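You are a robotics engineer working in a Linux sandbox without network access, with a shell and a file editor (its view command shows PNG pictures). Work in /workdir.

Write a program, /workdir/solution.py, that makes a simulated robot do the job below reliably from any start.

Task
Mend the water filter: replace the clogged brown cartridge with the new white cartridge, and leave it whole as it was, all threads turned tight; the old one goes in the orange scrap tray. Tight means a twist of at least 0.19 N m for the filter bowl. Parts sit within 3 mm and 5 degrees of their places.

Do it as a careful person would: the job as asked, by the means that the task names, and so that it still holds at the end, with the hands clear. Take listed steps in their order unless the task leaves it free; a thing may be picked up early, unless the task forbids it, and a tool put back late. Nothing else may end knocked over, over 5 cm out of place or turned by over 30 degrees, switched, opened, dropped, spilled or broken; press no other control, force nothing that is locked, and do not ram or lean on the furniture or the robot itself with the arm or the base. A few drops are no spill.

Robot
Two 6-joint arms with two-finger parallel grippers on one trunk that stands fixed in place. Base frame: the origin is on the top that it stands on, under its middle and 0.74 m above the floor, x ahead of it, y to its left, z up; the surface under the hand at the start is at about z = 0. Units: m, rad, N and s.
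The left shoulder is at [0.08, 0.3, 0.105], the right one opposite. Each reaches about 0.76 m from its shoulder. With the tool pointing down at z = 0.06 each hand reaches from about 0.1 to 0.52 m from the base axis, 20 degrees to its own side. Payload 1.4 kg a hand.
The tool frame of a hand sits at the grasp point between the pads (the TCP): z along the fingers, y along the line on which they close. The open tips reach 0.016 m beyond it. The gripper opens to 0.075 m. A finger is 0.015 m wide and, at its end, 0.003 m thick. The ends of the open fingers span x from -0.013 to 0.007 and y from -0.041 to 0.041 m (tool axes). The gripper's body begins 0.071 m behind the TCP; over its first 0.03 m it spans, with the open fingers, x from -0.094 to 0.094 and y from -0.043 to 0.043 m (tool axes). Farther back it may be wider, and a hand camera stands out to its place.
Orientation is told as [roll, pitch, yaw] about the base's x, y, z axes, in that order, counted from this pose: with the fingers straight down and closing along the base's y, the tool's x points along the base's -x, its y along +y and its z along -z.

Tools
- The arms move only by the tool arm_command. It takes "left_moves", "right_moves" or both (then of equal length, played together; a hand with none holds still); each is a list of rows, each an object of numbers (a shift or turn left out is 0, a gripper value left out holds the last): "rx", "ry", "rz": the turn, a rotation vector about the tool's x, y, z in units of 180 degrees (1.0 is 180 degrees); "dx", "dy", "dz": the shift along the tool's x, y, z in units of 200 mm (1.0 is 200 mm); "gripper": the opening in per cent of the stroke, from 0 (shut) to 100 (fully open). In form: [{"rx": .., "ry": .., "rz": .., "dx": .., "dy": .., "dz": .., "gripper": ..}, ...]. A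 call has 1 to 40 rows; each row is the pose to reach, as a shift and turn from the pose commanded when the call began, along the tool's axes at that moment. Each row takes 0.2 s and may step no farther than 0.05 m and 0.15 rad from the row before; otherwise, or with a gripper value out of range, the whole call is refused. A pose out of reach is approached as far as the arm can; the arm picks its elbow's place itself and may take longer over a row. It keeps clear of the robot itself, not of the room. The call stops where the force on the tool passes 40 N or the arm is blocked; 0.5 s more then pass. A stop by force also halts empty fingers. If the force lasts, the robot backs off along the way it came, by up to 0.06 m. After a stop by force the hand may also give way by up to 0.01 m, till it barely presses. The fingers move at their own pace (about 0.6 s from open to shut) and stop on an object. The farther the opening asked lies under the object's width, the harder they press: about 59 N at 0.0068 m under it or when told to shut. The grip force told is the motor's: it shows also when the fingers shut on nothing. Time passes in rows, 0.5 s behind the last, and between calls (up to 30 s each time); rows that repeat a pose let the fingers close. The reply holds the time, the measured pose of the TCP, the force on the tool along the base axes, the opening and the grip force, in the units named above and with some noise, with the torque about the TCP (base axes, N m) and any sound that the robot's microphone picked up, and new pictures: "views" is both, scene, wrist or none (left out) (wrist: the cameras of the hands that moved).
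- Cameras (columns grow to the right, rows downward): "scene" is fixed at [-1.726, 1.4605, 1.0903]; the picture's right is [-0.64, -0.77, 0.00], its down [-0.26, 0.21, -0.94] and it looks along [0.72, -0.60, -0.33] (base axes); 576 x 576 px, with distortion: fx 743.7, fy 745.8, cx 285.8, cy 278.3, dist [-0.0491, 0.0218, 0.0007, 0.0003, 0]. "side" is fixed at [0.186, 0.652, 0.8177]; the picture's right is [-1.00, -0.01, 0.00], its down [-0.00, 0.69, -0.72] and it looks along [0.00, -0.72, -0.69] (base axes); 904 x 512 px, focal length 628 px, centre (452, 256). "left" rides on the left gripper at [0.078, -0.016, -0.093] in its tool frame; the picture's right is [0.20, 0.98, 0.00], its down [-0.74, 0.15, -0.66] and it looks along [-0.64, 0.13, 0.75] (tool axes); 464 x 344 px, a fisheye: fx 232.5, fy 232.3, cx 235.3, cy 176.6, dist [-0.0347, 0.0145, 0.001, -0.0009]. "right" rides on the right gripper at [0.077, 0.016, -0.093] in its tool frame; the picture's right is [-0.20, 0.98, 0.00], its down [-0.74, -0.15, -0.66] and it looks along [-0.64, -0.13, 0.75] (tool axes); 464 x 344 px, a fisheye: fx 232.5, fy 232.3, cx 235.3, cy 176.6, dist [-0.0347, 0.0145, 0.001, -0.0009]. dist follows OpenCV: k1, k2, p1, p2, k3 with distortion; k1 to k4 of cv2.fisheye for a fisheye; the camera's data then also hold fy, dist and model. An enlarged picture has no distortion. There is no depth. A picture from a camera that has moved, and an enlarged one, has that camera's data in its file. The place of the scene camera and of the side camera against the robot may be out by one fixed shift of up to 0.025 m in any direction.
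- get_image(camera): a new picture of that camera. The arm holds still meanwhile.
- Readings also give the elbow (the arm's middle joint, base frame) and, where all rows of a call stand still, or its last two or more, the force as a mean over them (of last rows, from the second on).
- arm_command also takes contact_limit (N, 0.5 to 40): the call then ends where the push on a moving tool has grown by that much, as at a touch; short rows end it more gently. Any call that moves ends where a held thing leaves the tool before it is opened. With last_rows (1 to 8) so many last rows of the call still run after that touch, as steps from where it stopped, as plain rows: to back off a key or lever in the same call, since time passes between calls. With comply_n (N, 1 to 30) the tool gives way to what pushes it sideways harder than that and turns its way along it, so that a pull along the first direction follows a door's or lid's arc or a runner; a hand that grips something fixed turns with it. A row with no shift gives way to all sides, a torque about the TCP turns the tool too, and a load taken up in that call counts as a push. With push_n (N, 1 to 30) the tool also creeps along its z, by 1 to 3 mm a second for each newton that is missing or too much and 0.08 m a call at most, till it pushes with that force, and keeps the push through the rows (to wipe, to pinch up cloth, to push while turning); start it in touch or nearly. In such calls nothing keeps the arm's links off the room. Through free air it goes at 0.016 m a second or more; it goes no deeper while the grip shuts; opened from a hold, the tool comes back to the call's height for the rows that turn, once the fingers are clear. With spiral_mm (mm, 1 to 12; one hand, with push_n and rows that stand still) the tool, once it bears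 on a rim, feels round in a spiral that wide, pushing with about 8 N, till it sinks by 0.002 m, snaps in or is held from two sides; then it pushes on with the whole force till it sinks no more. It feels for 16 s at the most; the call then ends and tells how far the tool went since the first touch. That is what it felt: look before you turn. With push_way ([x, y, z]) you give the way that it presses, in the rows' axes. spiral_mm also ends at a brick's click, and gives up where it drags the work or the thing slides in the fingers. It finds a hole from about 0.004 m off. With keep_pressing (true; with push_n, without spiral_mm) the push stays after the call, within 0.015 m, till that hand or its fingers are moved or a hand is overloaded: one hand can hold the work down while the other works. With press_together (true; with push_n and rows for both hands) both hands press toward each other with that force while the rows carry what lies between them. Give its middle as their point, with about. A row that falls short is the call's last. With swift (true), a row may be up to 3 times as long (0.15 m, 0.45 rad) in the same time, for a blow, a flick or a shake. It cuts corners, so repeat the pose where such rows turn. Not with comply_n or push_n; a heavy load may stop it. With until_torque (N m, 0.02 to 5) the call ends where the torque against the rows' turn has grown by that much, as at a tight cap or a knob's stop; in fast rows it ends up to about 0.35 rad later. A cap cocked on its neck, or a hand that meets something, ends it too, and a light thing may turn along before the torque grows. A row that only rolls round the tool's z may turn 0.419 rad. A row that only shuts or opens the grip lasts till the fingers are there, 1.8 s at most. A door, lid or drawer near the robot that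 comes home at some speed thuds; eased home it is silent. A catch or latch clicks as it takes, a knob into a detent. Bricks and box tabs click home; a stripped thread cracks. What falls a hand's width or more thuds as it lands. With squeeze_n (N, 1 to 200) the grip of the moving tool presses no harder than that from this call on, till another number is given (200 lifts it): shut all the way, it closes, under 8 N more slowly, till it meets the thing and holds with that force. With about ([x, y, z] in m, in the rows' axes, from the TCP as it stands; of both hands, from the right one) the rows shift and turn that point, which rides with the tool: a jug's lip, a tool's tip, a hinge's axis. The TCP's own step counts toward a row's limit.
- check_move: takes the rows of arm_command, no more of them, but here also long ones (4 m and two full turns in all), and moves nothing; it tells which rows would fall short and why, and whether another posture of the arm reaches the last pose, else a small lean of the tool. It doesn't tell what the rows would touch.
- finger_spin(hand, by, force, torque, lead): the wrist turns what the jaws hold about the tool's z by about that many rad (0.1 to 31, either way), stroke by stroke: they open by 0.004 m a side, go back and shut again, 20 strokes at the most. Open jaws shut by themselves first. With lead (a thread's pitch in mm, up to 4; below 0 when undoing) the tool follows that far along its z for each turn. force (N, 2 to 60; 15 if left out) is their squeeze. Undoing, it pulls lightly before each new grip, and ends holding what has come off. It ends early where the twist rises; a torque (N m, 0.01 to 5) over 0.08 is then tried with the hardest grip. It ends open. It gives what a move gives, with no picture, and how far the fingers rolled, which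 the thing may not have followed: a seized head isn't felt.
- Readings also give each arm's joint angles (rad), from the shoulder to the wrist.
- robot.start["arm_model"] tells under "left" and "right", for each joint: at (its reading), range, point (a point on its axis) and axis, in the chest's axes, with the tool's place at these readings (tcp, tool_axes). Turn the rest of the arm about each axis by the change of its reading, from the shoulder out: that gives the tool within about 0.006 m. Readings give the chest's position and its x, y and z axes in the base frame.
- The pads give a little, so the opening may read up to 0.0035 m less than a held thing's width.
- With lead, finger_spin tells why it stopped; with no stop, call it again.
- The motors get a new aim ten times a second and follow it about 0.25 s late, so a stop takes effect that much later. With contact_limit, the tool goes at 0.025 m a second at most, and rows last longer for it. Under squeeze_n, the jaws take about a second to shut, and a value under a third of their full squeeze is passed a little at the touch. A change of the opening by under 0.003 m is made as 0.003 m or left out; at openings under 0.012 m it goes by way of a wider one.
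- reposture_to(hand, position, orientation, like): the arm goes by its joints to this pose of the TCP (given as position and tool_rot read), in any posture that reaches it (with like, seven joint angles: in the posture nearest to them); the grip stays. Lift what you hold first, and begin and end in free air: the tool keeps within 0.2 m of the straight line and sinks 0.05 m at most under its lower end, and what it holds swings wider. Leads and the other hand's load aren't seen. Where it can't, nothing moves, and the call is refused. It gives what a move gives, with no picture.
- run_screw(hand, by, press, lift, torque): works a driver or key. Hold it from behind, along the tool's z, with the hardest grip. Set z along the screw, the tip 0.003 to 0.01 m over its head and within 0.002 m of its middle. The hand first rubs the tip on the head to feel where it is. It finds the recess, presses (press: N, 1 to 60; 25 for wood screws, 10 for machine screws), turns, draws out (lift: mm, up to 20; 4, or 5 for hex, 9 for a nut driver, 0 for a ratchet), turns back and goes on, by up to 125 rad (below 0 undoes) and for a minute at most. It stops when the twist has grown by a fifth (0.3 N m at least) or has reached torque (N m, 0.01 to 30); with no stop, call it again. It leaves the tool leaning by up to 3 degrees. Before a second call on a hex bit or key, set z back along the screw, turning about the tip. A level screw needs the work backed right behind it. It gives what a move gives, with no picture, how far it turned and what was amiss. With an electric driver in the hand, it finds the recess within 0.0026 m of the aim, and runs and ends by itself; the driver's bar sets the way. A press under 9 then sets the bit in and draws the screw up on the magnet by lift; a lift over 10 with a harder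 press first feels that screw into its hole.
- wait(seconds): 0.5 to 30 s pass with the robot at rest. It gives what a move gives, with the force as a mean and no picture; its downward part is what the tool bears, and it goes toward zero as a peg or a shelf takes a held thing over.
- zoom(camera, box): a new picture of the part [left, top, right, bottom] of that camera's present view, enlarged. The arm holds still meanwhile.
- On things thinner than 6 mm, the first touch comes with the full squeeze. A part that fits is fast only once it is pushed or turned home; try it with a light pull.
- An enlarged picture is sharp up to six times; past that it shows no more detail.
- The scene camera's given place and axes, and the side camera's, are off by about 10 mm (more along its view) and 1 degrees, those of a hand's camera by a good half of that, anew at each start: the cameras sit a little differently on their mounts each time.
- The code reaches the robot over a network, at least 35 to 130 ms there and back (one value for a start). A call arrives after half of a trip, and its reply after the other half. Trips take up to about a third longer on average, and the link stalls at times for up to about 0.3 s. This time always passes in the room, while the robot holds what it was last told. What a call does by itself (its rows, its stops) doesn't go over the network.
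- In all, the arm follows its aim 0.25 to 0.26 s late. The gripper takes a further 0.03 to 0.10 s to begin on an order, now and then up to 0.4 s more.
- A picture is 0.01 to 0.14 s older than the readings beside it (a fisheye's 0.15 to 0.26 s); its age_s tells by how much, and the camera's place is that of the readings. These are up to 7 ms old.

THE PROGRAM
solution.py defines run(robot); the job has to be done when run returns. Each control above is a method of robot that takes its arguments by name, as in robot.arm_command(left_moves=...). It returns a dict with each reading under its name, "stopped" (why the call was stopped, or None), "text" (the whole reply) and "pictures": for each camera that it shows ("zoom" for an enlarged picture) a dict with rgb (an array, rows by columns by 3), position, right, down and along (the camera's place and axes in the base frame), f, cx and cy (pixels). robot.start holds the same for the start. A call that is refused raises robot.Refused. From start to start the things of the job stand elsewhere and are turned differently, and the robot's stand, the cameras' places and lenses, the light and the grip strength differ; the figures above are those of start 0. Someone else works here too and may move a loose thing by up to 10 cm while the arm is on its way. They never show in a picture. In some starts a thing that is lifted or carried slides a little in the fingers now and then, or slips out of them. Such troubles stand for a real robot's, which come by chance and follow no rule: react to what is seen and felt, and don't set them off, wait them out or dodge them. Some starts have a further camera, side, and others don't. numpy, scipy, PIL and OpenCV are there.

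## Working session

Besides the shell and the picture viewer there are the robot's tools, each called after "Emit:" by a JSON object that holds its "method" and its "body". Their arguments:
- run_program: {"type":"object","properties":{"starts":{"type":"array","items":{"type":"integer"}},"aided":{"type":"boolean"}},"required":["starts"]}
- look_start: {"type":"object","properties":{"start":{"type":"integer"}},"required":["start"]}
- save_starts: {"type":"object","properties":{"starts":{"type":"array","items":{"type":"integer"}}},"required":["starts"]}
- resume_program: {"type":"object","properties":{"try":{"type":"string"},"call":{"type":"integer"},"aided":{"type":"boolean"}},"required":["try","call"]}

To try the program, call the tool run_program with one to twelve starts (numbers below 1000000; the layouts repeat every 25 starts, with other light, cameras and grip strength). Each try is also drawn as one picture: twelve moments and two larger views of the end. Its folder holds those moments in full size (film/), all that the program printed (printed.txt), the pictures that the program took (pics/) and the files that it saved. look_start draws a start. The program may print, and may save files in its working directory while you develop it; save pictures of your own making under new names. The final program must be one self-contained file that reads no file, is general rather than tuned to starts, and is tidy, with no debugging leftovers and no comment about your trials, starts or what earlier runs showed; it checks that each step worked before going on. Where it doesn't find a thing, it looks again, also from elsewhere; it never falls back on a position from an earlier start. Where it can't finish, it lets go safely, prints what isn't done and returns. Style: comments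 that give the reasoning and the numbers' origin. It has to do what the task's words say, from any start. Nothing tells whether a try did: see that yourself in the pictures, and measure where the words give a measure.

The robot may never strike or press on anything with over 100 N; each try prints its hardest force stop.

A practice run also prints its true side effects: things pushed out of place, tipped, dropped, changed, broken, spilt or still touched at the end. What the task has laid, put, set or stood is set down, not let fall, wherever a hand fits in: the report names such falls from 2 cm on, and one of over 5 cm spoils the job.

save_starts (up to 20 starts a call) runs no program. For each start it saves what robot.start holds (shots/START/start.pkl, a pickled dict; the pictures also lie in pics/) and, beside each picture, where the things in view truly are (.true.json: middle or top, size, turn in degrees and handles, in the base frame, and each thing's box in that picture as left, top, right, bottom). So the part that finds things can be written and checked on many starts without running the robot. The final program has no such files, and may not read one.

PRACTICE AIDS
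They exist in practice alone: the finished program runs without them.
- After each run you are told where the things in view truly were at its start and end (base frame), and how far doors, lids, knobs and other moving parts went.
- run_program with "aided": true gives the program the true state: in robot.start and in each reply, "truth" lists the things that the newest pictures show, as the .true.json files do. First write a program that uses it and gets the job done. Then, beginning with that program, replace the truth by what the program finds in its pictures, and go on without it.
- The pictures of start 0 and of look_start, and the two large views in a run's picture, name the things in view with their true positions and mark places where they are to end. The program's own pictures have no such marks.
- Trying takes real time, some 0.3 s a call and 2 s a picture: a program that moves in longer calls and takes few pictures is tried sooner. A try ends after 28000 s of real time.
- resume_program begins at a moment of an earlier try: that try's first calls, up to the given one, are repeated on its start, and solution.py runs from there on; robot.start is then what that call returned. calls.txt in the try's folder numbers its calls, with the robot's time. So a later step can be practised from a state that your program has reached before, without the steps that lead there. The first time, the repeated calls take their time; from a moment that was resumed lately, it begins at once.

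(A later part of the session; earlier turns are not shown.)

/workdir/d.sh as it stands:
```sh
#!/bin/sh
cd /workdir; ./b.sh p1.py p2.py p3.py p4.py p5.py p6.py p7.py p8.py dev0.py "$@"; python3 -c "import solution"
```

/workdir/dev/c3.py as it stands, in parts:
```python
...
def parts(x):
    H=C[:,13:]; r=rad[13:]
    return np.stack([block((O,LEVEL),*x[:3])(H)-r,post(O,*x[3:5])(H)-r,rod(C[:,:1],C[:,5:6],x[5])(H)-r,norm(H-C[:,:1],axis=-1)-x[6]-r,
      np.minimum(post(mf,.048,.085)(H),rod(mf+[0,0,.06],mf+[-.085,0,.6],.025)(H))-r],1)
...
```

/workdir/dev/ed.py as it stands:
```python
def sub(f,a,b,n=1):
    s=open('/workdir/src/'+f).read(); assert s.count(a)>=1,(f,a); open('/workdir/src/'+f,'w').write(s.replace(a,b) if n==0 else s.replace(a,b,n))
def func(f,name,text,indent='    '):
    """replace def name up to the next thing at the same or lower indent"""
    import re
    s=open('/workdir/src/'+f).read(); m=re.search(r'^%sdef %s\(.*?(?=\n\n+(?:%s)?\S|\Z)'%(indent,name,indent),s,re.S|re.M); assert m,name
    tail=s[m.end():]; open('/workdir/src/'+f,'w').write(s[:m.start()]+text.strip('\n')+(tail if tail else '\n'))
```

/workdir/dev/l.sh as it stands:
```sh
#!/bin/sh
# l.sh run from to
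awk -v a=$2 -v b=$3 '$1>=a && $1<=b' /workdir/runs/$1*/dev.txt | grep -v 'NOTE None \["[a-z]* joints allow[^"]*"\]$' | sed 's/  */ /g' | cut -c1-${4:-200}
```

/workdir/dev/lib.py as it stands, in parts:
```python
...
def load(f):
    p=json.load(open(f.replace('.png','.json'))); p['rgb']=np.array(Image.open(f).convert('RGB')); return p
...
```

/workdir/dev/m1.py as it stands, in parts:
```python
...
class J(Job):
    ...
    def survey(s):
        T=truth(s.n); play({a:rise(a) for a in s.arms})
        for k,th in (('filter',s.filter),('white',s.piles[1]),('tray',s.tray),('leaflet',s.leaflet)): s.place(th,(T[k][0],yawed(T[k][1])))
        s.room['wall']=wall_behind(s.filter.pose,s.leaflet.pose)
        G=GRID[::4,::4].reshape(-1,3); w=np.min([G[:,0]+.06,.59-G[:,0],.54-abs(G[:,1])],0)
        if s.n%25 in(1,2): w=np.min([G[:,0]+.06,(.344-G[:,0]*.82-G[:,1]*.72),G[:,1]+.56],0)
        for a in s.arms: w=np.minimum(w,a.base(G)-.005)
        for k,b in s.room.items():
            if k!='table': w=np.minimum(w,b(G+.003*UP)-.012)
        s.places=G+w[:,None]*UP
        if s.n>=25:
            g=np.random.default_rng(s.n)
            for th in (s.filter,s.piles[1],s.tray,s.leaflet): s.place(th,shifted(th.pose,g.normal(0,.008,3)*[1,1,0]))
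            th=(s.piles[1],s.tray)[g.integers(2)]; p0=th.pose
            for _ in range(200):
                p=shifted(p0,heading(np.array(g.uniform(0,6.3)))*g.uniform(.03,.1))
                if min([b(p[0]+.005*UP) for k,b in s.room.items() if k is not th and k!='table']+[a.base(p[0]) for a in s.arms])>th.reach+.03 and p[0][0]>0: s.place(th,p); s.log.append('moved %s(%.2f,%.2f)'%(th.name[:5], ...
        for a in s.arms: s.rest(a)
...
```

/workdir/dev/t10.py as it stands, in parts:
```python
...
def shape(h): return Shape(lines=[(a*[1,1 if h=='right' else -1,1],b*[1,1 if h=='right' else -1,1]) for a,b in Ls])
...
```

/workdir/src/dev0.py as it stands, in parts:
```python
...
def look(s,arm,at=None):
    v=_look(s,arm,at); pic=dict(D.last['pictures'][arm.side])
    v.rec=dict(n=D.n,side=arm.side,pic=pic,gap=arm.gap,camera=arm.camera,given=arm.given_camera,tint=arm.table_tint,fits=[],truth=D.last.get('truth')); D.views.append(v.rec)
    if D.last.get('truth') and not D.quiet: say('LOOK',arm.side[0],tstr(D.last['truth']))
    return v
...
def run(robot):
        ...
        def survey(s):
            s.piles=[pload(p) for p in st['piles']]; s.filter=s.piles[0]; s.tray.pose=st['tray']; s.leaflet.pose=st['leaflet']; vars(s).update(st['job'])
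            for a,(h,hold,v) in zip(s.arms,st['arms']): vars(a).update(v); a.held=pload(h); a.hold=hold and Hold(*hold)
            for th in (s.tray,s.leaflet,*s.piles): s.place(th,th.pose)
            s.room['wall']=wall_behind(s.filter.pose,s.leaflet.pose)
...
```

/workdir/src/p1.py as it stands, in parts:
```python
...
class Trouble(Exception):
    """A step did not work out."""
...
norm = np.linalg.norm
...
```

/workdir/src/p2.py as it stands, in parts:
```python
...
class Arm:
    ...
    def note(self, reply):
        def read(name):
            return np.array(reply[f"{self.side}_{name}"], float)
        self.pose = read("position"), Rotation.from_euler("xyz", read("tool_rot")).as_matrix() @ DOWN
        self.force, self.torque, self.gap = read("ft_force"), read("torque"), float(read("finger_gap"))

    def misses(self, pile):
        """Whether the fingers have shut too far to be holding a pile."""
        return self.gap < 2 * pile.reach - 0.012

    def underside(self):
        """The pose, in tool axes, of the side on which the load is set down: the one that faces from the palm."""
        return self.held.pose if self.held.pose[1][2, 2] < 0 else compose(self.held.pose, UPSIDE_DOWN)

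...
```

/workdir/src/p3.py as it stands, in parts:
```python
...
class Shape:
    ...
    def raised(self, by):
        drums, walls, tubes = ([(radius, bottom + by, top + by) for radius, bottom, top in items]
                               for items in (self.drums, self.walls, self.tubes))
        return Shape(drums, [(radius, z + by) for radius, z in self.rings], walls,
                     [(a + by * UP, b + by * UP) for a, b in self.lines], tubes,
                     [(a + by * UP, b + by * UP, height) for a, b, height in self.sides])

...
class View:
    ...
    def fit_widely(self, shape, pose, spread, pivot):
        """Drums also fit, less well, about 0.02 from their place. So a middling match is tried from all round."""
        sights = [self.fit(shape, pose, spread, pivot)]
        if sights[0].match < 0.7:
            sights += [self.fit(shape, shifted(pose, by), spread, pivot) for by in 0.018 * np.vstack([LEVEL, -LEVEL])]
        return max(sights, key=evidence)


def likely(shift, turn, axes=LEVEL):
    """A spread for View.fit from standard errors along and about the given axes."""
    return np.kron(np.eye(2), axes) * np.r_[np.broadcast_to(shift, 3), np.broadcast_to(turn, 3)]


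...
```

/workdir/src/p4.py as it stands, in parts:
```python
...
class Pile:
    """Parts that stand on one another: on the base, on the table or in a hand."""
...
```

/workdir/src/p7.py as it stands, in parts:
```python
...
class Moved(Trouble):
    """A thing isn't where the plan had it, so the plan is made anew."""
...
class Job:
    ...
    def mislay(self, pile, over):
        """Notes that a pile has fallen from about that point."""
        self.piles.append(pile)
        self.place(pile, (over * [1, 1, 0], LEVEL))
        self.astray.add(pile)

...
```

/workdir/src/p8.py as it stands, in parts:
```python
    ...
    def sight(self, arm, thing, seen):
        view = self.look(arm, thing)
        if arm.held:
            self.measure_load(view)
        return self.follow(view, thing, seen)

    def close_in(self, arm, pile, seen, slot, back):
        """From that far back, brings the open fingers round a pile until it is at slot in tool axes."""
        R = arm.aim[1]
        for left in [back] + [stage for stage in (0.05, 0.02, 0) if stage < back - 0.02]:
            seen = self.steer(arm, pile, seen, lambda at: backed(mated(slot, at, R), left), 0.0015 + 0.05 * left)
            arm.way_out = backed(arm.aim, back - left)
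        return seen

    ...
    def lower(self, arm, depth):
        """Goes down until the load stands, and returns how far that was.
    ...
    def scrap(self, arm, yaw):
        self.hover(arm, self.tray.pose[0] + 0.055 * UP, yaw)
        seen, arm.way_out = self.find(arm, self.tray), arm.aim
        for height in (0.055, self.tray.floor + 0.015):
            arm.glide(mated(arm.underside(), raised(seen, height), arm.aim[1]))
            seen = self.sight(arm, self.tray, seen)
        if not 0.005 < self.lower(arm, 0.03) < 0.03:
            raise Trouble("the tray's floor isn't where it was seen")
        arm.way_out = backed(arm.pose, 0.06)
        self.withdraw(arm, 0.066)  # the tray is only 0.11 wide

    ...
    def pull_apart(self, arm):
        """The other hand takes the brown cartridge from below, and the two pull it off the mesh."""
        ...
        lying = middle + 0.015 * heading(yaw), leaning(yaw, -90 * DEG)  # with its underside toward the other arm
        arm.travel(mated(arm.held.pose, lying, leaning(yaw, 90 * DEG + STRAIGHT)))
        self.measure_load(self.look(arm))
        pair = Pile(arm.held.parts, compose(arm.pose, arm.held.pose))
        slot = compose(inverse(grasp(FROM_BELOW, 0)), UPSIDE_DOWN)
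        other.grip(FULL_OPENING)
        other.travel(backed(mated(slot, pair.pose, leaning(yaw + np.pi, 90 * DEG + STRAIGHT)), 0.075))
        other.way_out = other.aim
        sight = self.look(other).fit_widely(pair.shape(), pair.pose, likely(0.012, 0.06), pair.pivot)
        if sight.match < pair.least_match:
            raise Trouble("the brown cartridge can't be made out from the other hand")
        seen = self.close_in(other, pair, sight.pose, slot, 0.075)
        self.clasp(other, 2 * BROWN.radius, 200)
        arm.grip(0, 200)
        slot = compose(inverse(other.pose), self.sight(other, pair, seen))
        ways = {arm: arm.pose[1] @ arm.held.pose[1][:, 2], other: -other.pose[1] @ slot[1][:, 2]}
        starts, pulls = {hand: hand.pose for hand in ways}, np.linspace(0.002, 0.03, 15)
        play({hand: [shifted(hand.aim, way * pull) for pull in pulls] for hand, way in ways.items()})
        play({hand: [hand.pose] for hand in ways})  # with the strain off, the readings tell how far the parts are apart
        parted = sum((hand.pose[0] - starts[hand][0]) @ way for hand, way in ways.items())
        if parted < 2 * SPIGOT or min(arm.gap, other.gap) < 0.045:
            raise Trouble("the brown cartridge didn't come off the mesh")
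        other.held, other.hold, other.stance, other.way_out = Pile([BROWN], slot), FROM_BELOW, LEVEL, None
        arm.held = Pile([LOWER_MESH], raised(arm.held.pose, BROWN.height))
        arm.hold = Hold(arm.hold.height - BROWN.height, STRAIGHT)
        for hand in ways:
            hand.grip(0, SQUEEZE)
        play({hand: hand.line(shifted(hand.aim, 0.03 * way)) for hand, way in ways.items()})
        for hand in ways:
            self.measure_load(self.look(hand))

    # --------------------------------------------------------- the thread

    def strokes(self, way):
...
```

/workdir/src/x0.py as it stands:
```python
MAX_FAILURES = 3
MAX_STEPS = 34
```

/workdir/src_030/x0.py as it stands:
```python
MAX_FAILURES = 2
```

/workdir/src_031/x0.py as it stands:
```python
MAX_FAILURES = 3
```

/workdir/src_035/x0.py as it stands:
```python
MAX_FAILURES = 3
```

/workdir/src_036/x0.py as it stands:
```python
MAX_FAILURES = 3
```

Emit:
{"method": "resume_program", "body": {"try": "043_start225", "call": 478, "aided": true}}

```text
start 225: the program ran to its end; ended at 611 s after 4 calls; force stops 0; side effects: wf screen0 is still touched; picture: runs/048_start225/film.png
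truly, at the start (base frame, m): white cartridge middle [0.204, -0.325, 0.016], turned 175.0 degrees; mesh screen middle [0.165, -0.17, 0.076], turned -90.0 degrees; resin cartridge middle [0.165, -0.17, 0.093], turned -90.0 degrees; mesh screen middle [0.165, -0.17, 0.111], turned -90.0 degrees; carbon cartridge middle [0.165, -0.17, 0.128], turned -90.0 degrees; top strainer middle [0.165, -0.17, 0.146], turned -90.0 degrees; filter bowl middle [0.165, -0.17, 0.107], turned -90.0 degrees; clogged brown cartridge middle [0.165, -0.17, 0.058], turned -90.0 degrees; orange scrap tray top [0.141, -0.47, 0.004], turned -70.0 degrees; filter leaflet middle [0.425, -0.291, 0.133], turned -81.0 degrees; orange scrap tray middle [0.141, -0.47, 0.014], turned -70.0 degrees
truly, at the end (base frame, m): white cartridge middle [0.154, 0.071, 0.016], turned -56.0 degrees; mesh screen middle [0.161, 0.044, 0.342], turned -3.0 degrees; resin cartridge middle [0.413, 0.164, 0.016], turned -34.0 degrees; mesh screen middle [0.413, 0.164, 0.034], turned -34.0 degrees; carbon cartridge middle [0.414, 0.163, 0.051], turned -35.0 degrees; top strainer middle [0.414, 0.163, 0.069], turned -35.0 degrees; filter bowl middle [0.299, 0.047, 0.073], turned -38.0 degrees; clogged brown cartridge middle [0.239, 0.293, 0.016], turned -142.0 degrees; orange scrap tray top [0.141, -0.47, 0.004], turned -70.0 degrees; filter leaflet middle [0.425, -0.291, 0.133], turned -81.0 degrees
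left_position [0.1609, 0.0543, 0.3492]
left_tool_rot [3.11, -1.405, 1.609]
left_ft_force [-0.4, -1.3, 0.0]
left_mean force [-0.06, -0.58, 0.74]
left_torque [-0.02, 0.0, -0.02]
left_finger_gap 0.0536
left_gripper_force 58.5
right_position [0.1617, -0.0351, 0.3483]
right_tool_rot [-3.091, -1.299, -1.681]
right_ft_force [-0.4, 0.7, 0.3]
right_mean force [-0.31, 0.97, 0.64]
right_torque [-0.03, -0.01, 0.02]
right_finger_gap 0.0
right_gripper_force 34.6
None , -0.01, 0.02]
right_finger_gap: 0.0
right_gripper_force: 34.6
right_joint angles: [0.798, -0.897, 0.0, 2.506, -0.393, 0.888, 0.215]
right_elbow: [-0.07, -0.4329, 0.2702]
left joints allow a turn about the tool's z of: [2.094, -1.745]
right joints allow a turn about the tool's z of: [1.745, -2.094]
chest position: [-0.0, -0.0, 0.1051]
chest axes: [[1.0, 0.0, 0.0], [0.0, 1.0, 0.0], [0.0, 0.0, 1.0]]
('white cartridge', (0.154, 0.071, 0.016)) 0
('mesh screen', (0.161, 0.044, 0.342)) 89
('resin cartridge', (0.413, 0.164, 0.016)) 0
('mesh screen', (0.413, 0.164, 0.034)) 0
('carbon cartridge', (0.414, 0.163, 0.051)) 0
('top strainer', (0.414, 0.163, 0.069)) 0
('filter bowl', (0.299, 0.047, 0.073)) 0
('clogged brown cartridge', (0.239, 0.292, 0.016)) 179
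('filter leaflet', (0.425, -0.291, 0.133)) 0
('clogged brown cartridge', (0.238, 0.294, 0.016)) 177
('clogged brown cartridge', (0.239, 0.293, 0.016)) 179
('clogged brown cartridge', (0.239, 0.294, 0.016)) 179
```

```bash
cd /workdir && ./d.sh x0.py; cat > dev/q13.py <<'E'
# all slip-outs in the logs: the context and where the thing ended
import glob,re,sys
n=0
for f in sorted(glob.glob('/workdir/runs/*/dev.txt')):
    if f[14:17]<'024': continue
    L=[re.sub(' +',' ',l) for l in open(f)]; n+=1; step=''; last=-99
    for i,l in enumerate(L):
        if 'STEP' in l: step=L[i+1].strip()[:70] if i+1<len(L) else ''
        if ('left the' in l or 'leaves' in l or 'slipped' in l or 'thud' in l) and i-last>6:
            last=i; nx=next((x for x in L[i:] if 'LOOK' in x),'')
            print(f[14:-8],'|',step,'|',l.strip()[:150],'|',re.findall(r'\w+\(-?\d+ -?\d+ -?\d+ t[1-9]\d+',nx))
print(n)
E
python3 dev/q13.py | cut -c1-300
```

```text
029_start26 | 262 367.6 > pull_apart right | 291 398.0 NOTE None ['heard: thud', 'hardest press of base, trunk or arm so far: 98 N'] | ['mesh(138 -24 351 t90']
029_start33 | 282 392.6 > pull_apart left | 314 425.6 NOTE stopped in row 2 (right hand): the held thing left the tool; the commanded pose is now the measured one ['heard: thud', 'stopped in row | ['mesh(150 83 353 t89']
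030_start37 | 376 494.1 > take white cartridge whi+low left h0.033/t36 -2.8466 | 395 516.1 NOTE stopped in row 3 (left hand): the held thing left the tool; the commanded pose is now the measured one ['stopped in row 3 (left hand):  | []
031_start67 | 462 646.0 > set_aside left | 491 674.9 NOTE None ['heard: thud, thud'] | ['resi(617 1258 -714 t88', 'carb(161 878 -714 t87', 'mesh(623 1242 -713 t88', 'brow(288 -376 20 t180']
031_start67 | 462 646.0 > set_aside left | 496 679.2 NOTE None ['heard: thud'] | ['resi(617 1258 -714 t88', 'carb(161 878 -714 t87', 'mesh(623 1242 -713 t88', 'brow(288 -376 20 t180']
031_start74 | 688 842.1 > stack right filter 1.6655 | 693 858.2 NOTE None ['heard: thud'] | []
035_start136 | 326 432.1 > set_aside left | 328 439.6 NOTE stopped in row 29 (left hand): the held thing left the tool; the commanded pose is now the measured one ['stopped in row 29 (left hand) | []
036_start171 | 349 437.4 > set_aside left | 354 448.2 NOTE stopped in row 1 (left hand): the held thing left the tool; the commanded pose is now the measured one ['stopped in row 1 (left hand):  | []
041_start184 | 385 475.8 > take filter bro+low left h0.033/t10 -0.0672 | 402 496.3 NOTE stopped in row 5 (left hand): the held thing left the tool; the commanded pose is now the measured one ['stopped in row 5 (left hand):  | []
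041_start184 | 528 651.9 > take white cartridge whi+low left h0.033/t10 -1.2627 | 543 664.3 NOTE stopped in row 9 (left hand): the held thing left the tool; the commanded pose is now the measured one ['stopped in row 9 (left hand):  | ['brow(174 -23 20 t180']
041_start194 | 506 624.2 > stack left filter -0.0943 | 508 626.5 NOTE stopped in row 5 (left hand): the held thing left the tool; the commanded pose is now the measured one ['stopped in row 5 (left hand):  | ['brow(159 -108 20 t180']
112
```

```bash
cd /workdir && ls runs/048_start225 runs/048_start225/pics; python3 - <<'E'
from PIL import Image; import glob,numpy as np
fs=sorted(glob.glob('/workdir/runs/048_start225/pics/*.png')); ims=[Image.open(f).convert('RGB') for f in fs][-4:]
W=Image.new('RGB',(1500,1100)); 
for im,p in zip(ims,[(0,0),(700,0),(0,520),(590,520)]):
    W.paste(im.resize((696,516)) if im.size[0]==464 else im,p)
W.save('/workdir/pics/m.png')
E
```

```text
runs/048_start225:
calls.txt
film
film.png
pics
printed.txt
solution.py

runs/048_start225/pics:
525_left.json
525_left.png
526_right.json
526_right.png
527_scene.json
527_scene.png
528_side.json
528_side.png
```

View /workdir/pics/m.png

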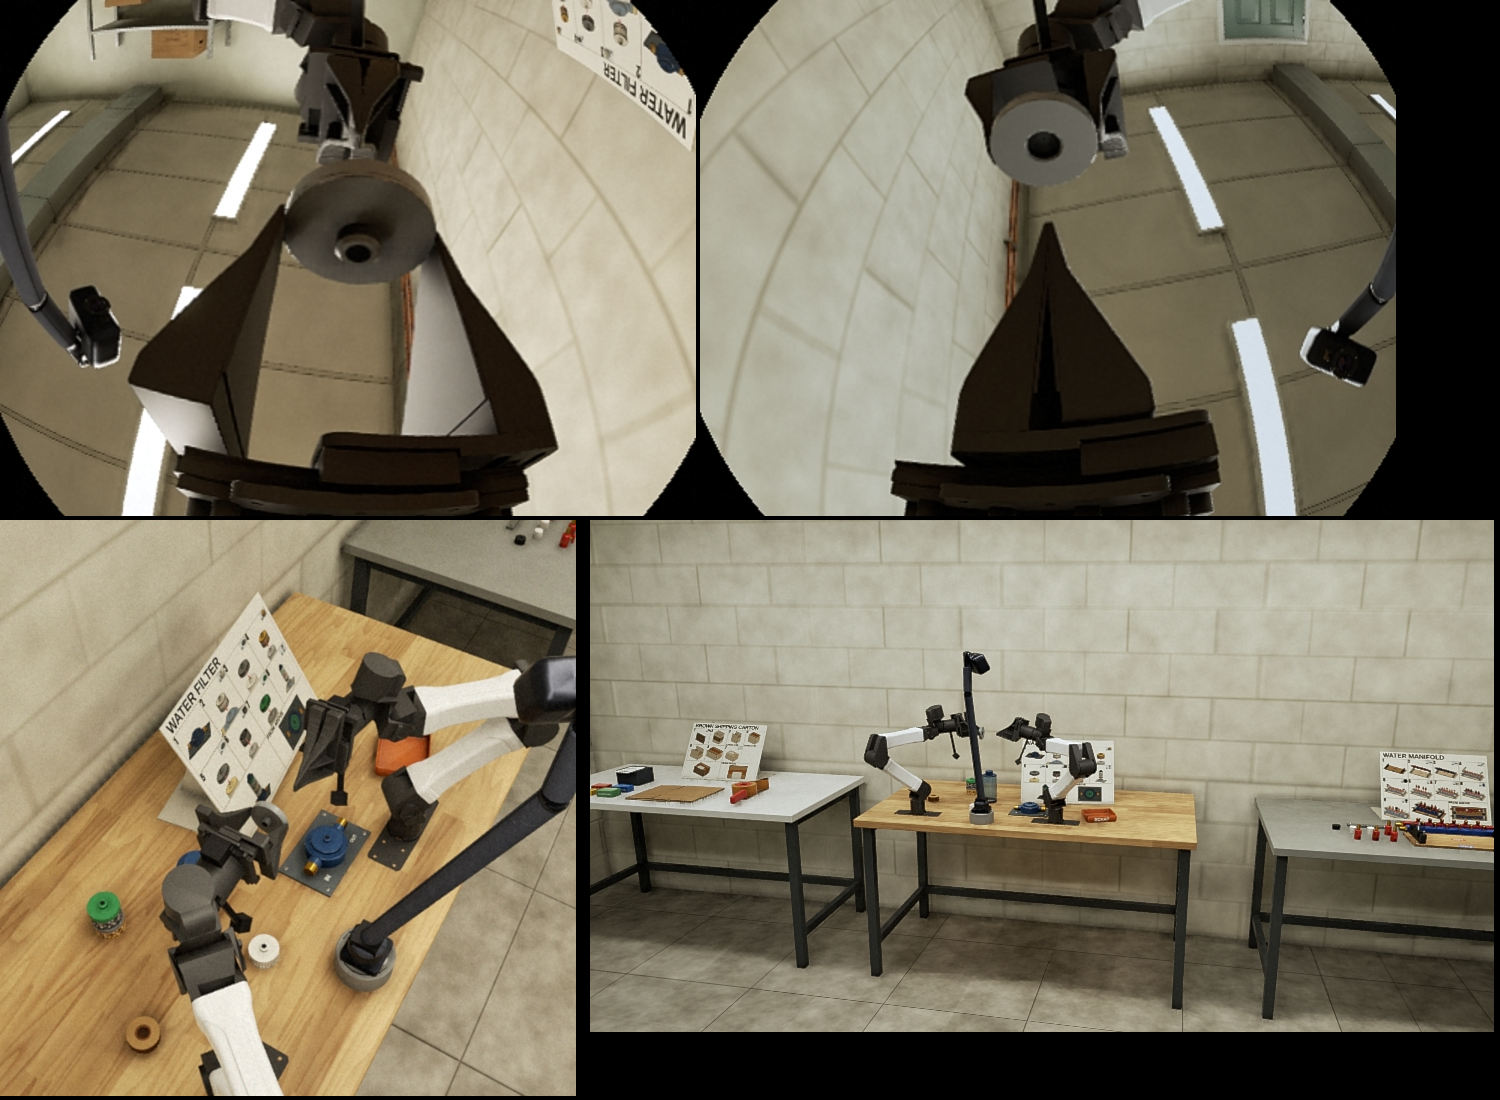

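```bash
cd /workdir && for r in "029_start33 308 320" "029_start26 286 296" "031_start74 688 697" "035_start136 326 332" "041_start194 506 511"; do set -- $r; echo "== $1"; sh dev/l.sh $1 $2 $3 260; done
```

```text
== 029_start33
 308 416.3 . r n1 g0 200 p [156.2 -12.6 343.9] aim-p [1.8 -1.4 -1.4] [0.3 -0.0 -0.4] F [ 1.1 -0.6 0.5] T [-70.0 -70.0 70.0] gap 50.4 Y-14/73
 309 417.1 . l n1 g0 200 p [161.4 27.2 346.4] aim-p [-1.6 0.1 2.5] [-0.7 -0.9 -0.3] F [-0.5 0. -1. ] T [80.0 50.0 50.0] gap 53.2 Y-14/73
 310 417.1 LOOK r tray(282 -196 14 t0) whit(151 -113 16 t0) resi(354 -375 16 t0) mesh(354 -375 34 t0) carb(354 -376 51 t0) top (354 -376 69 t0) bowl(489 -140 73 t0 y-14) brow(151 4 346 t89) mesh(151 21 347 t89)
 310 417.1 fit 0.61 L0.34 at [157.0 -15.0 341.1] moved [-0.4 -0.5 -0.6] lean [1.6 57.2] <- follow
 311 420.7 . l n15 p [161.2 56.1 352.2] aim-p [-1.4 1.2 -2.9] [0.3 0.3 -0.6] F [-0.4 -2.3 0.3] T [0.0 -10.0 60.0] gap 53.2 Y-14/73
 311 420.7 . r n15 p [156.8 -42.3 345.2] aim-p [0.4 -1.6 -4.1] [-0.5 0.8 0.5] F [-0.9 1.7 0.2] T [60.0 -60.0 -60.0] gap 50.4 Y-14/73
 312 421.9 . l n1 g0 30 p [161.0 56.6 352.1] aim-p [-1.2 0.7 -2.8] [0.2 0.2 -0.5] F [0.1 0. 1.8] T [0.0 10.0 20.0] gap 53.6 Y-14/73
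 313 423.2 . r n1 g0 30 p [156.9 -42.4 344.4] aim-p [0.3 -1.5 -3.3] [-0.3 0.7 0.4] F [-0.3 0.9 0.4] T [30.0 -90.0 -50.0] gap 50.5 Y-14/73
 314 425.6 NOTE stopped in row 2 (right hand): the held thing left the tool; the commanded pose is now the measured one ['heard: thud', 'stopped in row 2 (right hand): the held thing left the tool; the commanded pose is now the measured one']
 314 425.6 . l n2 p [162.2 87.0 352.2] aim-p [0.0 0.0 0.0] [0.0 0.0 0.0] F [0.4 0.3 1.6] T [0.0 10.0 -20.0] gap 53.6 Y-14/73
 314 425.6 . r n2 p [156.1 -72.4 340.3] aim-p [0.0 0.0 0.0] [0.0 0.0 0.0] F [0.2 0.5 0.3] T [-40.0 -10.0 -30.0] gap 7.5 Y-14/73
 315 425.6 LOOK l tray(282 -196 14 t0) whit(151 -113 16 t0) resi(354 -375 16 t0) brow(77 144 16 t0) mesh(354 -375 34 t0) carb(354 -376 51 t0) top (354 -376 69 t0) bowl(489 -140 73 t0 y-14) mesh(150 83 353 t89)
 315 425.6 fit 0.83 L0.21 at [163.4 68.5 354.9] moved [0.1 0.1 -0.1] lean [-0.3 57.3] <- measure_load
 315 425.6 fit 0.86 L0.21 at [163.3 68.9 354.4] moved [0.0 0.5 -0.6] lean [-0.3 57.3] <- measure_load
 316 425.6 LOOK r tray(282 -196 14 t0) whit(151 -113 16 t0) resi(354 -375 16 t0) brow(77 144 16 t0) mesh(354 -375 34 t0) carb(354 -376 51 t0) top (354 -376 69 t0) bowl(489 -140 73 t0 y-14) mesh(150 83 353 t89)
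 316 425.6 fit 0.14 L0.19 at [156.9 -75.4 335.8] moved [0.0 -0.0 -0.0] lean [2.5 57.2] <- measure_load
 316 425.6 fit 0.16 L0.19 at [156.8 -70.4 334.5] moved [-0.1 5.0 -1.3] lean [2.4 56.9] <- measure_load
 316 425.6 ! TROUBLE the brown cartridge can't be made out in the hand
 316 425.6 > recover
 316 425.6 STEP ['bas', 'whi', 'bow', 'res+upp+car+str', 'bro'] ['low', None]
 316 425.6 > stack left white cartridge -1.6626
 318 431.3 . r n24 p [323.2 -450.3 329.8] aim-p [-3.4 0.3 0.2] [-0.5 0.8 -0.0] F [-2.3 1.3 -3.6] T [-30.0 -50.0 0.0] gap 0.0 Y-14/73
 320 436.3 . l n21 p [152.8 -116.1 88.5] aim-p [0.3 1.1 -0.5] [0.6 -0.6 -0.5] F [-1.4 6.3 -2.5] T [-40.0 30.0 10.0] gap 53.6 Y-14/73
== 029_start26
 286 392.1 . l n1 g0 200 p [161.5 8.8 342.2] aim-p [1.7 0.5 3.0] [-0.5 -0.8 0.4] F [-0.3 0.5 0. ] T [30.0 30.0 0.0] gap 50.8 Y-97/73
 287 393.4 . r n1 g0 200 p [162.6 -26.5 346.6] aim-p [-2.7 0.6 2.4] [0.5 -0.1 0.7] F [ 0.6 1.9 -1.1] T [-90.0 20.0 -90.0] gap 54.0 Y-97/73
 288 393.4 LOOK l tray(380 -28 14 t0) whit(218 -140 16 t0) resi(607 -367 16 t0) mesh(607 -367 34 t0) carb(607 -366 51 t0) top (607 -366 69 t0) bowl(511 -168 73 t0 y-97) mesh(147 -22 352 t90) brow(147 -5 352 t90)
 288 393.4 fit 0.42 L0.34 at [161.8 9.7 340.8] moved [-0.7 -0.3 0.2] lean [-1.0 -57.1] <- follow
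 288 393.4 fit 0.54 L0.33 at [161.9 10.3 341.5] moved [-0.5 0.4 1.0] lean [-1.7 -57.2] <- follow
 289 396.2 NOTE stopped in row 10 (right hand): the arm was blocked (upper arm on something outside); the commanded pose is now the measured one ['the right upper arm leant on something, up to 99 N', 'hardest press of base, trunk or arm so far: 98 N', 'stopped
 289 396.2 . r n15 p [160.2 -34.2 342.1] aim-p [0.0 0.0 0.0] [0.0 0.0 0.0] F [ 2.3 0.6 -1.5] T [10.0 40.0 40.0] gap 54.0 Y-97/73
 289 396.2 . l n15 p [164.2 23.9 345.4] aim-p [0.0 0.0 0.0] [0.0 0.0 0.0] F [ 1.2 -0.2 1.2] T [0.0 -20.0 -30.0] gap 50.8 Y-97/73
 289 396.2 ! TROUBLE the brown cartridge didn't come off the mesh
 289 396.2 > recover
 289 396.2 > withdraw left
 290 397.0 NOTE None ['the right upper arm leant on something, up to 12 N', 'hardest press of base, trunk or arm so far: 98 N']
 290 397.0 . l n1 p [164.3 24.0 345.3] aim-p [-0.1 -0.1 0.1] [0.0 0.0 0.0] F [ 0.4 -0.2 2.3] T [20.0 10.0 -40.0] gap 50.8 Y-97/73
 291 398.0 NOTE None ['heard: thud', 'hardest press of base, trunk or arm so far: 98 N']
 291 398.0 . l n1 g100 200 p [164.2 24.2 344.9] aim-p [0.0 -0.3 0.5] [0.0 -0.0 -0.1] F [1.5 0.7 1. ] T [50.0 30.0 -50.0] gap 74.7 Y-97/73
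 292 400.2 NOTE None ['the right upper arm leant on something, up to 10 N', 'hardest press of base, trunk or arm so far: 98 N']
 292 400.2 . l n8 p [165.1 81.7 326.2] aim-p [-3.2 0.5 -0.9] [0.3 0.1 -1.2] F [ 0.7 -2.6 1.7] T [20.0 -20.0 50.0] gap 74.7 Y-97/73
 292 400.2 STEP ['bas', 'whi', 'bow', 'res+upp+car+str'] [None, 'bro+low']
 292 400.2 > pull_apart right
 294 405.8 NOTE None ['the right upper arm leant on something, up to 13 N', 'hardest press of base, trunk or arm so far: 98 N']
 294 405.8 . l n24 p [320.1 449.4 331.3] aim-p [-0.3 0.6 -1.3] [0.5 1.3 -0.2] F [-2.1 -0.6 -2.3] T [10.0 -60.0 -40.0] gap 74.7 Y-97/73
 296 406.9 NOTE None ['the right upper arm leant on something, up to 10 N', 'hardest press of base, trunk or arm so far: 98 N']
 296 406.9 . r n2 p [153.5 -27.3 345.2] aim-p [6.0 -0.0 2.0] [0.8 -0.7 -1.2] F [ 1. -0.9 -0.4] T [-30.0 50.0 50.0] gap 54.0 Y-97/73
== 031_start74
 688 842.1 . l n18 p [319.8 450.6 330.4] aim-p [0.0 -0.6 -0.4] [0.8 0.2 -0.6] F [ 1. 1.7 -0.2] T [-30.0 -60.0 -10.0] gap 75.1
 688 842.1 ! TROUBLE the filter wasn't in sight
 688 842.1 > recover
 688 842.1 STEP ['bas+whi+low+res+upp+car+str'] [None, 'bow']
 688 842.1 > stack right filter 1.6655
 690 850.6 . r n30 p [154.9 91.8 265.3] aim-p [-2.0 0.1 -0.7] [-0.4 0.3 0.8] F [1.4 2. 1. ] T [-10.0 0.0 -30.0] gap 66.0
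 691 850.6 fit 0.50 L0.40 at [159.6 90.4 182.2] moved [0.2 -2.0 0.7] lean [-3.1 2.0] <- measure_load
 691 850.6 fit 0.59 L0.46 at [159.7 93.8 169.0] moved [0.2 1.4 -12.5] lean [-2.9 0.2] <- measure_load
 691 850.6 fit 0.33 L0.26 at [177.4 111.9 2.3] moved [22.8 -12.0 2.3] lean [-5.2 1.2] <- find
 691 850.6 > seek filter
 693 858.2 NOTE None ['heard: thud']
 693 858.2 . r n31 p [321.0 -447.7 323.3] aim-p [-1.2 -2.3 6.7] [-1.0 0.0 -0.7] F [ 0.9 -0.4 2.6] T [-10.0 50.0 30.0] gap 60.9
 695 859.4 NOTE stopped in row 1 (right hand): the held thing left the tool; the commanded pose is now the measured one ['stopped in row 1 (right hand): the held thing left the tool; the commanded pose is now the measured one']
 695 859.4 . l n13 p [318.8 449.8 329.3] aim-p [0.0 0.0 0.0] [0.0 0.0 0.0] F [0.6 0.7 2.5] T [20.0 -10.0 10.0] gap 75.1
 695 859.4 ! TROUBLE the left arm was stopped on its way: stopped in row 1 (right hand): the held thing left the tool; the commanded pose is now the measured one
 695 859.4 ! TROUBLE the left arm was stopped on its way: stopped in row 1 (right hand): the held thing left the tool; the commanded pose is now the measured one
 695 859.4 > recover
 695 859.4 STEP ['bas+whi+low+res+upp+car+str', 'bow'] [None, None]
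 695 859.4 > take bowl bow right h0.065/t45 -0.5102
 696 860.6 . r n1 g100 200 p [321.5 -447.6 324.5] aim-p [-1.7 -2.4 5.5] [-0.9 0.2 -0.8] F [-0.3 0.5 1.1] T [10.0 -30.0 0.0] gap 74.5
== 035_start136
 326 432.1 LOOK l tray(191 -94 14 t0) resi(496 -344 16 t0) mesh(496 -344 34 t0) carb(497 -344 51 t0) brow(166 130 58 t0) whit(16 115 61 t0) top (497 -344 69 t0) bowl(271 -383 73 t0 y16) mesh(166 130 76 t0)
 326 432.1 > parting white cartridge whi 
 326 432.1 fit 0.10 L0.29 at [28.5 123.3 -2.5] moved [1.8 1.5 -1.4] lean [1.0 -1.6] <- fit
 326 432.1 fit 0.68 L0.19 at [27.4 122.0 44.7] moved [-0.6 1.2 0.8] lean [0.9 -1.8] <- fit
 326 432.1 < parting whi
 326 432.1 > recover
 326 432.1 STEP ['bas+bro+low', 'bow', 'res+upp+car+str'] ['whi', None]
 326 432.1 > set_aside left
 328 439.6 NOTE stopped in row 29 (left hand): the held thing left the tool; the commanded pose is now the measured one ['stopped in row 29 (left hand): the held thing left the tool; the commanded pose is now the measured one']
 328 439.6 . l n29 p [210.3 385.8 67.8] aim-p [0.0 0.0 0.0] [0.0 0.0 0.0] F [2.4 0. 1.9] T [40.0 -50.0 30.0] gap 32.5 Y16/73
 328 439.6 ! TROUBLE the left arm was stopped on its way: stopped in row 29 (left hand): the held thing left the tool; the commanded pose is now the measured one
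 328 439.6 > recover
 328 439.6 STEP ['bas+bro+low', 'bow', 'res+upp+car+str', 'whi'] [None, None]
 328 439.6 > take filter bro+low left h0.033/t10 -0.9934
 329 440.9 . l n1 g100 200 p [210.0 385.9 68.0] aim-p [0.3 -0.1 -0.2] [-0.0 0.1 -0.1] F [-0.5 0.3 0.1] T [-20.0 10.0 -30.0] gap 75.0 Y16/73
 331 446.5 . l n24 p [177.2 121.7 125.9] aim-p [-2.5 2.3 0.2] [0.6 0.7 0.6] F [0.4 0.3 1.4] T [-20.0 -30.0 -30.0] gap 75.0 Y16/73
 332 446.5 LOOK l tray(191 -94 14 t0) whit(235 385 16 t0) resi(496 -344 16 t0) mesh(496 -344 34 t0) carb(497 -344 51 t0) brow(166 130 58 t0) top (497 -344 69 t0) bowl(271 -383 73 t0 y16) mesh(166 130 76 t0)
 332 446.5 fit 0.71 L1.09 at [162.6 142.4 0.4] moved [-16.1 24.6 0.4] lean [2.4 -1.4] <- find
 332 446.5 > close_in left filter 0.0416
== 041_start194
 506 624.2 LOOK l resi(353 -424 16 t0) brow(159 -108 20 t180) mesh(352 -424 34 t0) carb(352 -423 51 t0) whit(230 472 59 t0) top (352 -424 69 t0) bowl(360 -283 73 t0 y-148) mesh(230 471 77 t0)
 506 624.2 > parting white cartridge whi+low 
 506 624.2 fit 0.32 L0.38 at [236.0 470.9 0.3] moved [1.6 2.5 1.9] lean [1.2 1.3] <- fit
 506 624.2 fit 0.91 L0.30 at [233.6 467.7 41.9] moved [-0.2 -0.3 0.2] lean [1.3 1.1] <- fit
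 506 624.2 fit 0.89 L0.21 at [234.4 468.4 66.6] moved [0.1 -0.0 -0.1] lean [1.0 0.9] <- fit
 506 624.2 fit 0.40 L0.19 at [238.4 472.5 2.5] moved [4.0 4.1 4.1] lean [1.8 2.6] <- fit
 506 624.2 < parting whi+low
 506 624.2 > recover
 506 624.2 STEP ['bas', 'bow', 'res+upp+car+str'] ['whi+low', None]
 506 624.2 > stack left filter -0.0943
 508 626.5 NOTE stopped in row 5 (left hand): the held thing left the tool; the commanded pose is now the measured one ['stopped in row 5 (left hand): the held thing left the tool; the commanded pose is now the measured one']
 508 626.5 . l n16 p [276.6 363.1 114.9] aim-p [0.0 0.0 0.0] [0.0 0.0 0.0] F [2.4 1.1 1.6] T [0.0 -20.0 -70.0] gap 38.0 Y-148/73
 508 626.5 ! TROUBLE the left arm was stopped on its way: stopped in row 5 (left hand): the held thing left the tool; the commanded pose is now the measured one
 508 626.5 > recover
 508 626.5 > lose left
 508 626.5 > withdraw left
 509 627.3 . l n1 p [276.5 363.2 114.9] aim-p [0.1 -0.1 0.0] [-0.1 -0.1 0.1] F [-0.9 0.6 0.7] T [20.0 10.0 20.0] gap 17.9 Y-148/73
 510 628.5 . l n1 g100 200 p [276.5 363.2 114.9] aim-p [0.1 -0.1 0.0] [-0.1 -0.1 0.1] F [0.5 0.4 0.9] T [0.0 -50.0 20.0] gap 75.0 Y-148/73
 511 629.5 . l n2 p [276.2 363.4 114.7] aim-p [1.7 -0.7 0.3] [-0.2 -0.7 0.2] F [ 0.9 -0.7 0.3] T [20.0 90.0 -30.0] gap 75.0 Y-148/73
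 511 629.5 > seek white cartridge
```

```bash
cd /workdir && python3 - <<'E'
exec(open('dev/ed.py').read())
sub('p8.py','''        sight = self.look(other).fit_widely(pair.shape(), pair.pose, likely(0.012, 0.06), pair.pivot)
        if sight.match < pair.least_match:
            raise Trouble("the brown cartridge can't be made out from the other hand")
        seen = self.close_in(other, pair, sight.pose, slot, 0.075)
''','''        seen = self.close_in(other, pair, self.offered(arm, pair), slot, 0.075)
''')
sub('p8.py','''        if parted < 2 * SPIGOT or min(arm.gap, other.gap) < 0.045:
            raise Trouble("the brown cartridge didn't come off the mesh")
''','''        if parted < 2 * SPIGOT or other.misses(pair):
            raise Trouble("the brown cartridge didn't come away in the other hand")
''')
sub('p8.py','''        arm.held = Pile([LOWER_MESH], raised(arm.held.pose, BROWN.height))
        arm.hold = Hold(arm.hold.height - BROWN.height, STRAIGHT)
''','''        arm.shed(BROWN)
''')
sub('p8.py','''    # --------------------------------------------------------- the thread
''','''    def offered(self, arm, pair):
        """The pose of cartridge and mesh as the other hand sees them. Only that one sees if the cartridge has gone."""
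        view, mesh = self.look(arm.other), Pile([LOWER_MESH], raised(pair.pose, BROWN.height))
        both, bare = (view.fit_widely(it.shape(), it.pose, likely(0.012, 0.06), it.pivot) for it in (pair, mesh))
        if both.match > pair.least_match:
            return both.pose
        if bare.match < 0.6:
            raise Trouble("the brown cartridge can't be made out from the other hand")
        arm.shed(BROWN)
        self.mislay(Pile([BROWN]), pair.pose[0])
        raise Moved("the brown cartridge has fallen off the mesh")

    # --------------------------------------------------------- the thread
''')
sub('p2.py','''    def underside(self):''','''    def shed(self, part):
        """Notes that this part, the lowest of the load, is gone."""
        self.held = Pile(self.held.parts[1:], raised(self.held.pose, part.height))
        self.hold = Hold(self.hold.height - part.height, self.hold.tilt)

    def underside(self):''')
E
grep -h -A14 "> scrap" runs/04[127]*/dev.txt >/dev/null; python3 - <<'E'
import glob,re
o=[];m=[]
for f in sorted(glob.glob('/workdir/runs/0[34]*/dev.txt')):
    L=open(f).read()
    if f[14:17]<'032': continue
    for x in re.finditer(r'> scrap.*?< lower (\S+)',L,re.S): o.append(float(x.group(1)))
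    for x in re.finditer(r'> pull_apart(.*?)> close_in',L,re.S):
        v=[float(a) for a in re.findall(r'fit (\S+) L\S+ .*?<- (?:pull_apart|fit_widely|<listcomp>)',x.group(1))]
        if v: m.append(max(v))
print(sorted(o)); print(sorted(m))
E
grep "LOOK" runs/047_start225/dev.txt | sed -n '/^ 456 /p' | cut -c1-260; ls runs/047_start225 runs/042_start217 | grep -i views
```

```text
[0.0073, 0.0078, 0.008, 0.0082, 0.0083, 0.0088, 0.0088, 0.0093, 0.0094, 0.0094, 0.0095, 0.0096, 0.0097, 0.0097, 0.0098, 0.0099, 0.01, 0.01, 0.01, 0.01, 0.0101, 0.0101, 0.0101, 0.0102, 0.0102, 0.0103, 0.0107, 0.0107, 0.0107, 0.0107, 0.0107, 0.0108, 0.0108, 0.0108, 0.011, 0.0111, 0.0112, 0.0113, 0.0114, 0.0114, 0.0115, 0.0115, 0.0116, 0.0116, 0.0118, 0.0118, 0.0118, 0.0118, 0.0119, 0.0119, 0.0123, 0.0124, 0.0124, 0.0125, 0.0125, 0.0128, 0.013, 0.0131, 0.0134, 0.0136]
[0.67, 0.67, 0.68, 0.68, 0.68, 0.7, 0.7, 0.7, 0.7, 0.7, 0.7, 0.7, 0.7, 0.71, 0.71, 0.71, 0.71, 0.71, 0.71, 0.72, 0.72, 0.72, 0.72, 0.72, 0.72, 0.73, 0.73, 0.73, 0.73, 0.73, 0.73, 0.73, 0.73, 0.74, 0.74, 0.74, 0.74, 0.74, 0.74, 0.74, 0.74, 0.75, 0.75, 0.75, 0.75, 0.75, 0.75, 0.75, 0.76, 0.76, 0.76, 0.77, 0.77, 0.77, 0.77, 0.77, 0.77, 0.77, 0.79, 0.79]
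views.pkl
```

```bash
cd /workdir && python3 - <<'E'
exec(open('dev/ed.py').read())
sub('p8.py','''        for height in (0.055, self.tray.floor + 0.015):
''','''        for height in (0.055, self.tray.floor + 0.022):  # one that has fallen over has its spigot on the underside
''')
sub('p8.py','''self.lower(arm, 0.03) < 0.03:''','''self.lower(arm, 0.035) < 0.035:''')
E
grep "^ 45[5-7] " runs/047_start225/dev.txt | cut -c1-300 | grep -E "LOOK|STEP"; grep "^ 4[6-7][0-9] " runs/047_start225/dev.txt | cut -c1-220 | head -30; python3 - <<'E'
import pickle,numpy as np,sys
sys.path.insert(0,'/workdir'); import solution
st=pickle.load(open('/workdir/runs/047_start225/state_457.pkl','rb'))
for p in st['piles']: print(p['parts'],p['pose'][0])
print(st['arms'][0][:2], st['arms'][0][2].keys())
E
```

```text
 455  586.0   LOOK l tray(141 -470 14 t0) whit(153 66 16 t0) resi(412 166 16 t0) brow(210 156 16 t0) mesh(210 156 34 t0) mesh(412 166 34 t0) carb(412 166 51 t0) top (412 166 69 t0) bowl(299 53 73 t0 y-1)
 457  589.3   LOOK l tray(141 -470 14 t0) whit(153 66 16 t0) resi(412 166 16 t0) mesh(412 166 34 t0) carb(412 166 51 t0) brow(211 156 61 t0) top (412 166 69 t0) bowl(299 53 73 t0 y-1) mesh(211 156 78 t0)
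 457  589.3  STEP ['bas', 'bow', 'res+upp+car+str', 'whi'] ['bro+low', None]
 460  594.9   LOOK l tray(141 -470 14 t0) whit(153 66 16 t0) resi(412 166 16 t0) mesh(412 166 34 t0) carb(412 166 51 t0) top (412 166 69 t0) bowl(299 53 73 t0 y-1) mesh(161 18 336 t88) brow(161 1 336 t88)
 460  594.9   fit 0.82 L0.30 at [161.2 -15.4 344.9] moved [0.1 -0.0 0.2] lean [-0.1 57.3] <- fit
 460  594.9   fit 0.84 L0.30 at [161.2 -15.5 345.1] moved [0.1 -0.1 0.3] lean [-0.1 57.3] <- fit
 461  595.9   . r n1 g100 200 p [321.8 -449.7 333.4] aim-p [-2.0 -0.3 -3.4] [0.2 0.1 0.1] F [ 0.5  0.7 -0.2] T [-10.0 -20.0 -50.0] gap 75.0 Y-1/73
 463  601.1   . r n22  p [164.8 -85.5 329.9] aim-p [-3.5 -2.5 0.3] [0.4 -0.3 0.5] F [ 0.1 -0.3  0. ] T [20.0 40.0 -30.0] gap 75.0 Y-1/73
 464  601.1   LOOK r whit(153 66 16 t0) resi(412 166 16 t0) mesh(412 166 34 t0) carb(412 166 51 t0) top (412 166 69 t0) bowl(299 53 73 t0 y-1) brow(161 1 335 t88) mesh(161 18 336 t88)
 464  601.1   fit 0.67 L0.44 at [166.2 -10.2 341.7] moved [5.0 5.2 -3.2] lean [1.9 57.1] <- fit_widely
 464  601.1   fit 0.68 L0.44 at [166.2 -10.2 341.7] moved [-13.0 5.2 -3.3] lean [2.0 57.1] <- fit_widely
 464  601.1   fit 0.66 L0.44 at [166.2 -9.8 341.9] moved [5.0 -12.5 -3.1] lean [1.7 57.1] <- fit_widely
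 464  601.1   fit 0.36 L0.44 at [166.5 -31.7 343.9] moved [5.3 -16.3 -19.0] lean [-1.2 57.3] <- fit_widely
 464  601.1   fit 0.65 L0.44 at [166.2 -10.0 341.8] moved [23.0 5.4 -3.1] lean [1.7 57.1] <- fit_widely
 464  601.1   fit 0.42 L0.43 at [165.9 -36.0 341.5] moved [4.7 -2.7 -3.5] lean [0.3 57.3] <- fit_widely
 464  601.1   fit 0.65 L0.44 at [166.1 -10.3 341.6] moved [4.9 5.1 14.7] lean [1.9 57.1] <- fit_widely
 464  601.1   > close_in right brown cartridge   0.0750
 465  602.7    . r n3  p [162.1 -80.0 324.1] aim-p [0.6 -2.1 0.6] [0.7 0.2 -1.0] F [ 1.7 -0.2  1.6] T [-70.0 -20.0 40.0] gap 75.0 Y-1/73
 466  602.7    LOOK r whit(153 66 16 t0) resi(412 166 16 t0) mesh(412 166 34 t0) carb(412 166 51 t0) top (412 166 69 t0) bowl(299 53 73 t0 y-1) brow(161 1 335 t88) mesh(161 18 336 t88)
 466  602.7    fit 0.70 L0.44 at [166.6 -11.0 343.4] moved [0.4 -0.8 1.7] lean [2.4 57.1] <- follow
 467  604.6    . r n4  p [164.0 -56.2 332.8] aim-p [2.7 -1.6 -3.3] [-0.5 0.6 -0.6] F [ 0.4 -0.7 -2.4] T [10.0 -20.0 40.0] gap 75.0 Y-1/73
 468  604.6    LOOK r whit(153 66 16 t0) resi(412 166 16 t0) mesh(412 166 34 t0) carb(412 166 51 t0) top (412 166 69 t0) bowl(299 53 73 t0 y-1) brow(161 1 335 t88) mesh(161 18 336 t88)
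 468  604.6    fit 0.66 L0.44 at [166.7 -10.0 342.4] moved [0.1 1.1 -1.0] lean [2.5 57.1] <- follow
 469  606.4    . r n5  p [166.6 -25.7 340.4] aim-p [1.1 -1.8 -4.7] [-0.4 0.2 -0.2] F [ 0.  -0.6 -2.5] T [10.0 -20.0 80.0] gap 75.0 Y-1/73
 470  606.4    LOOK r whit(153 66 16 t0) resi(412 166 16 t0) mesh(412 166 34 t0) carb(412 166 51 t0) top (412 166 69 t0) bowl(299 53 73 t0 y-1) brow(161 1 335 t88) mesh(161 18 336 t88)
 470  606.4    fit 0.61 L0.43 at [164.4 -11.2 343.5] moved [-2.3 -1.2 1.1] lean [2.5 57.1] <- follow
 471  607.7    . r n2  p [163.9 -28.7 341.7] aim-p [-2.2 -0.8 -6.2] [-0.6 0.8 0.6] F [-1.1 -1.  -2.1] T [40.0 -70.0 -10.0] gap 75.0 Y-1/73
 472  607.7    LOOK r whit(153 66 16 t0) resi(412 166 16 t0) mesh(412 166 34 t0) carb(412 166 51 t0) top (412 166 69 t0) bowl(299 53 73 t0 y-1) brow(161 1 335 t88) mesh(161 18 336 t88)
 472  607.7    fit 0.64 L0.43 at [164.4 -11.2 343.7] moved [-0.0 -0.1 0.2] lean [2.6 57.1] <- follow
 473  609.3    . r n4  p [166.0 -8.8 342.6] aim-p [-0.6 -0.9 2.0] [0.3 -0.8 -0.4] F [ 0.1 -1.4 -0.8] T [-90.0 70.0 80.0] gap 75.0 Y-1/73
 474  609.3    LOOK r whit(153 66 16 t0) resi(412 166 16 t0) mesh(412 166 34 t0) carb(412 166 51 t0) top (412 166 69 t0) bowl(299 53 73 t0 y-1) brow(161 1 335 t88) mesh(161 18 336 t88)
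 474  609.3    fit 0.62 L0.42 at [163.4 -11.3 343.6] moved [-1.0 -0.1 -0.1] lean [2.7 57.1] <- follow
 475  610.5    . r n2  p [162.8 -9.0 349.6] aim-p [1.7 -1.7 -5.3] [-0.7 0.2 -0.6] F [ 0.9 -0.5 -2.3] T [40.0 20.0 30.0] gap 75.0 Y-1/73
['base'] [ 0.2 -0.2 -0. ]
['bowl'] [0.3 0.  0. ]
['resin cartridge', 'upper mesh', 'carbon cartridge', 'strainer'] [0.4 0.2 0. ]
['white cartridge'] [ 0.1  0.1 -0. ]
({'parts': ['brown cartridge', 'lower mesh'], 'pose': (array([0., 0., 0.]), array([[-1. , -0.2, -0.2],
       [-0.2,  1. ,  0. ],
       [ 0.2,  0. , -1. ]]))}, (0.033, 0.17453292519943295)) dict_keys(['side', 'mirror', 'foot', 'stance', 'way_out', 'rest', 'failed', 'table_tint', 'pose', 'force', 'torque', 'gap', 'given_camera', 'camera', 'aim'])
```

```bash
cd /workdir && python3 - <<'E'
exec(open('dev/ed.py').read())
sub('dev0.py',"""            for th in (s.tray""","""            for a in s.arms:
                a.note(robot.start)
                if norm(a.pose[0]-a.aim[0])>0.02: a.aim=a.pose
            for th in (s.tray""")
E
echo /workdir/runs/047_start225/state_457.pkl > resume.txt
printf 'MAX_FAILURES = 3\nSTOP_AT=lambda s: WHITE in s.filter.parts\n' > src/x1.py; ./d.sh x1.py
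```

```text
(no output)
```

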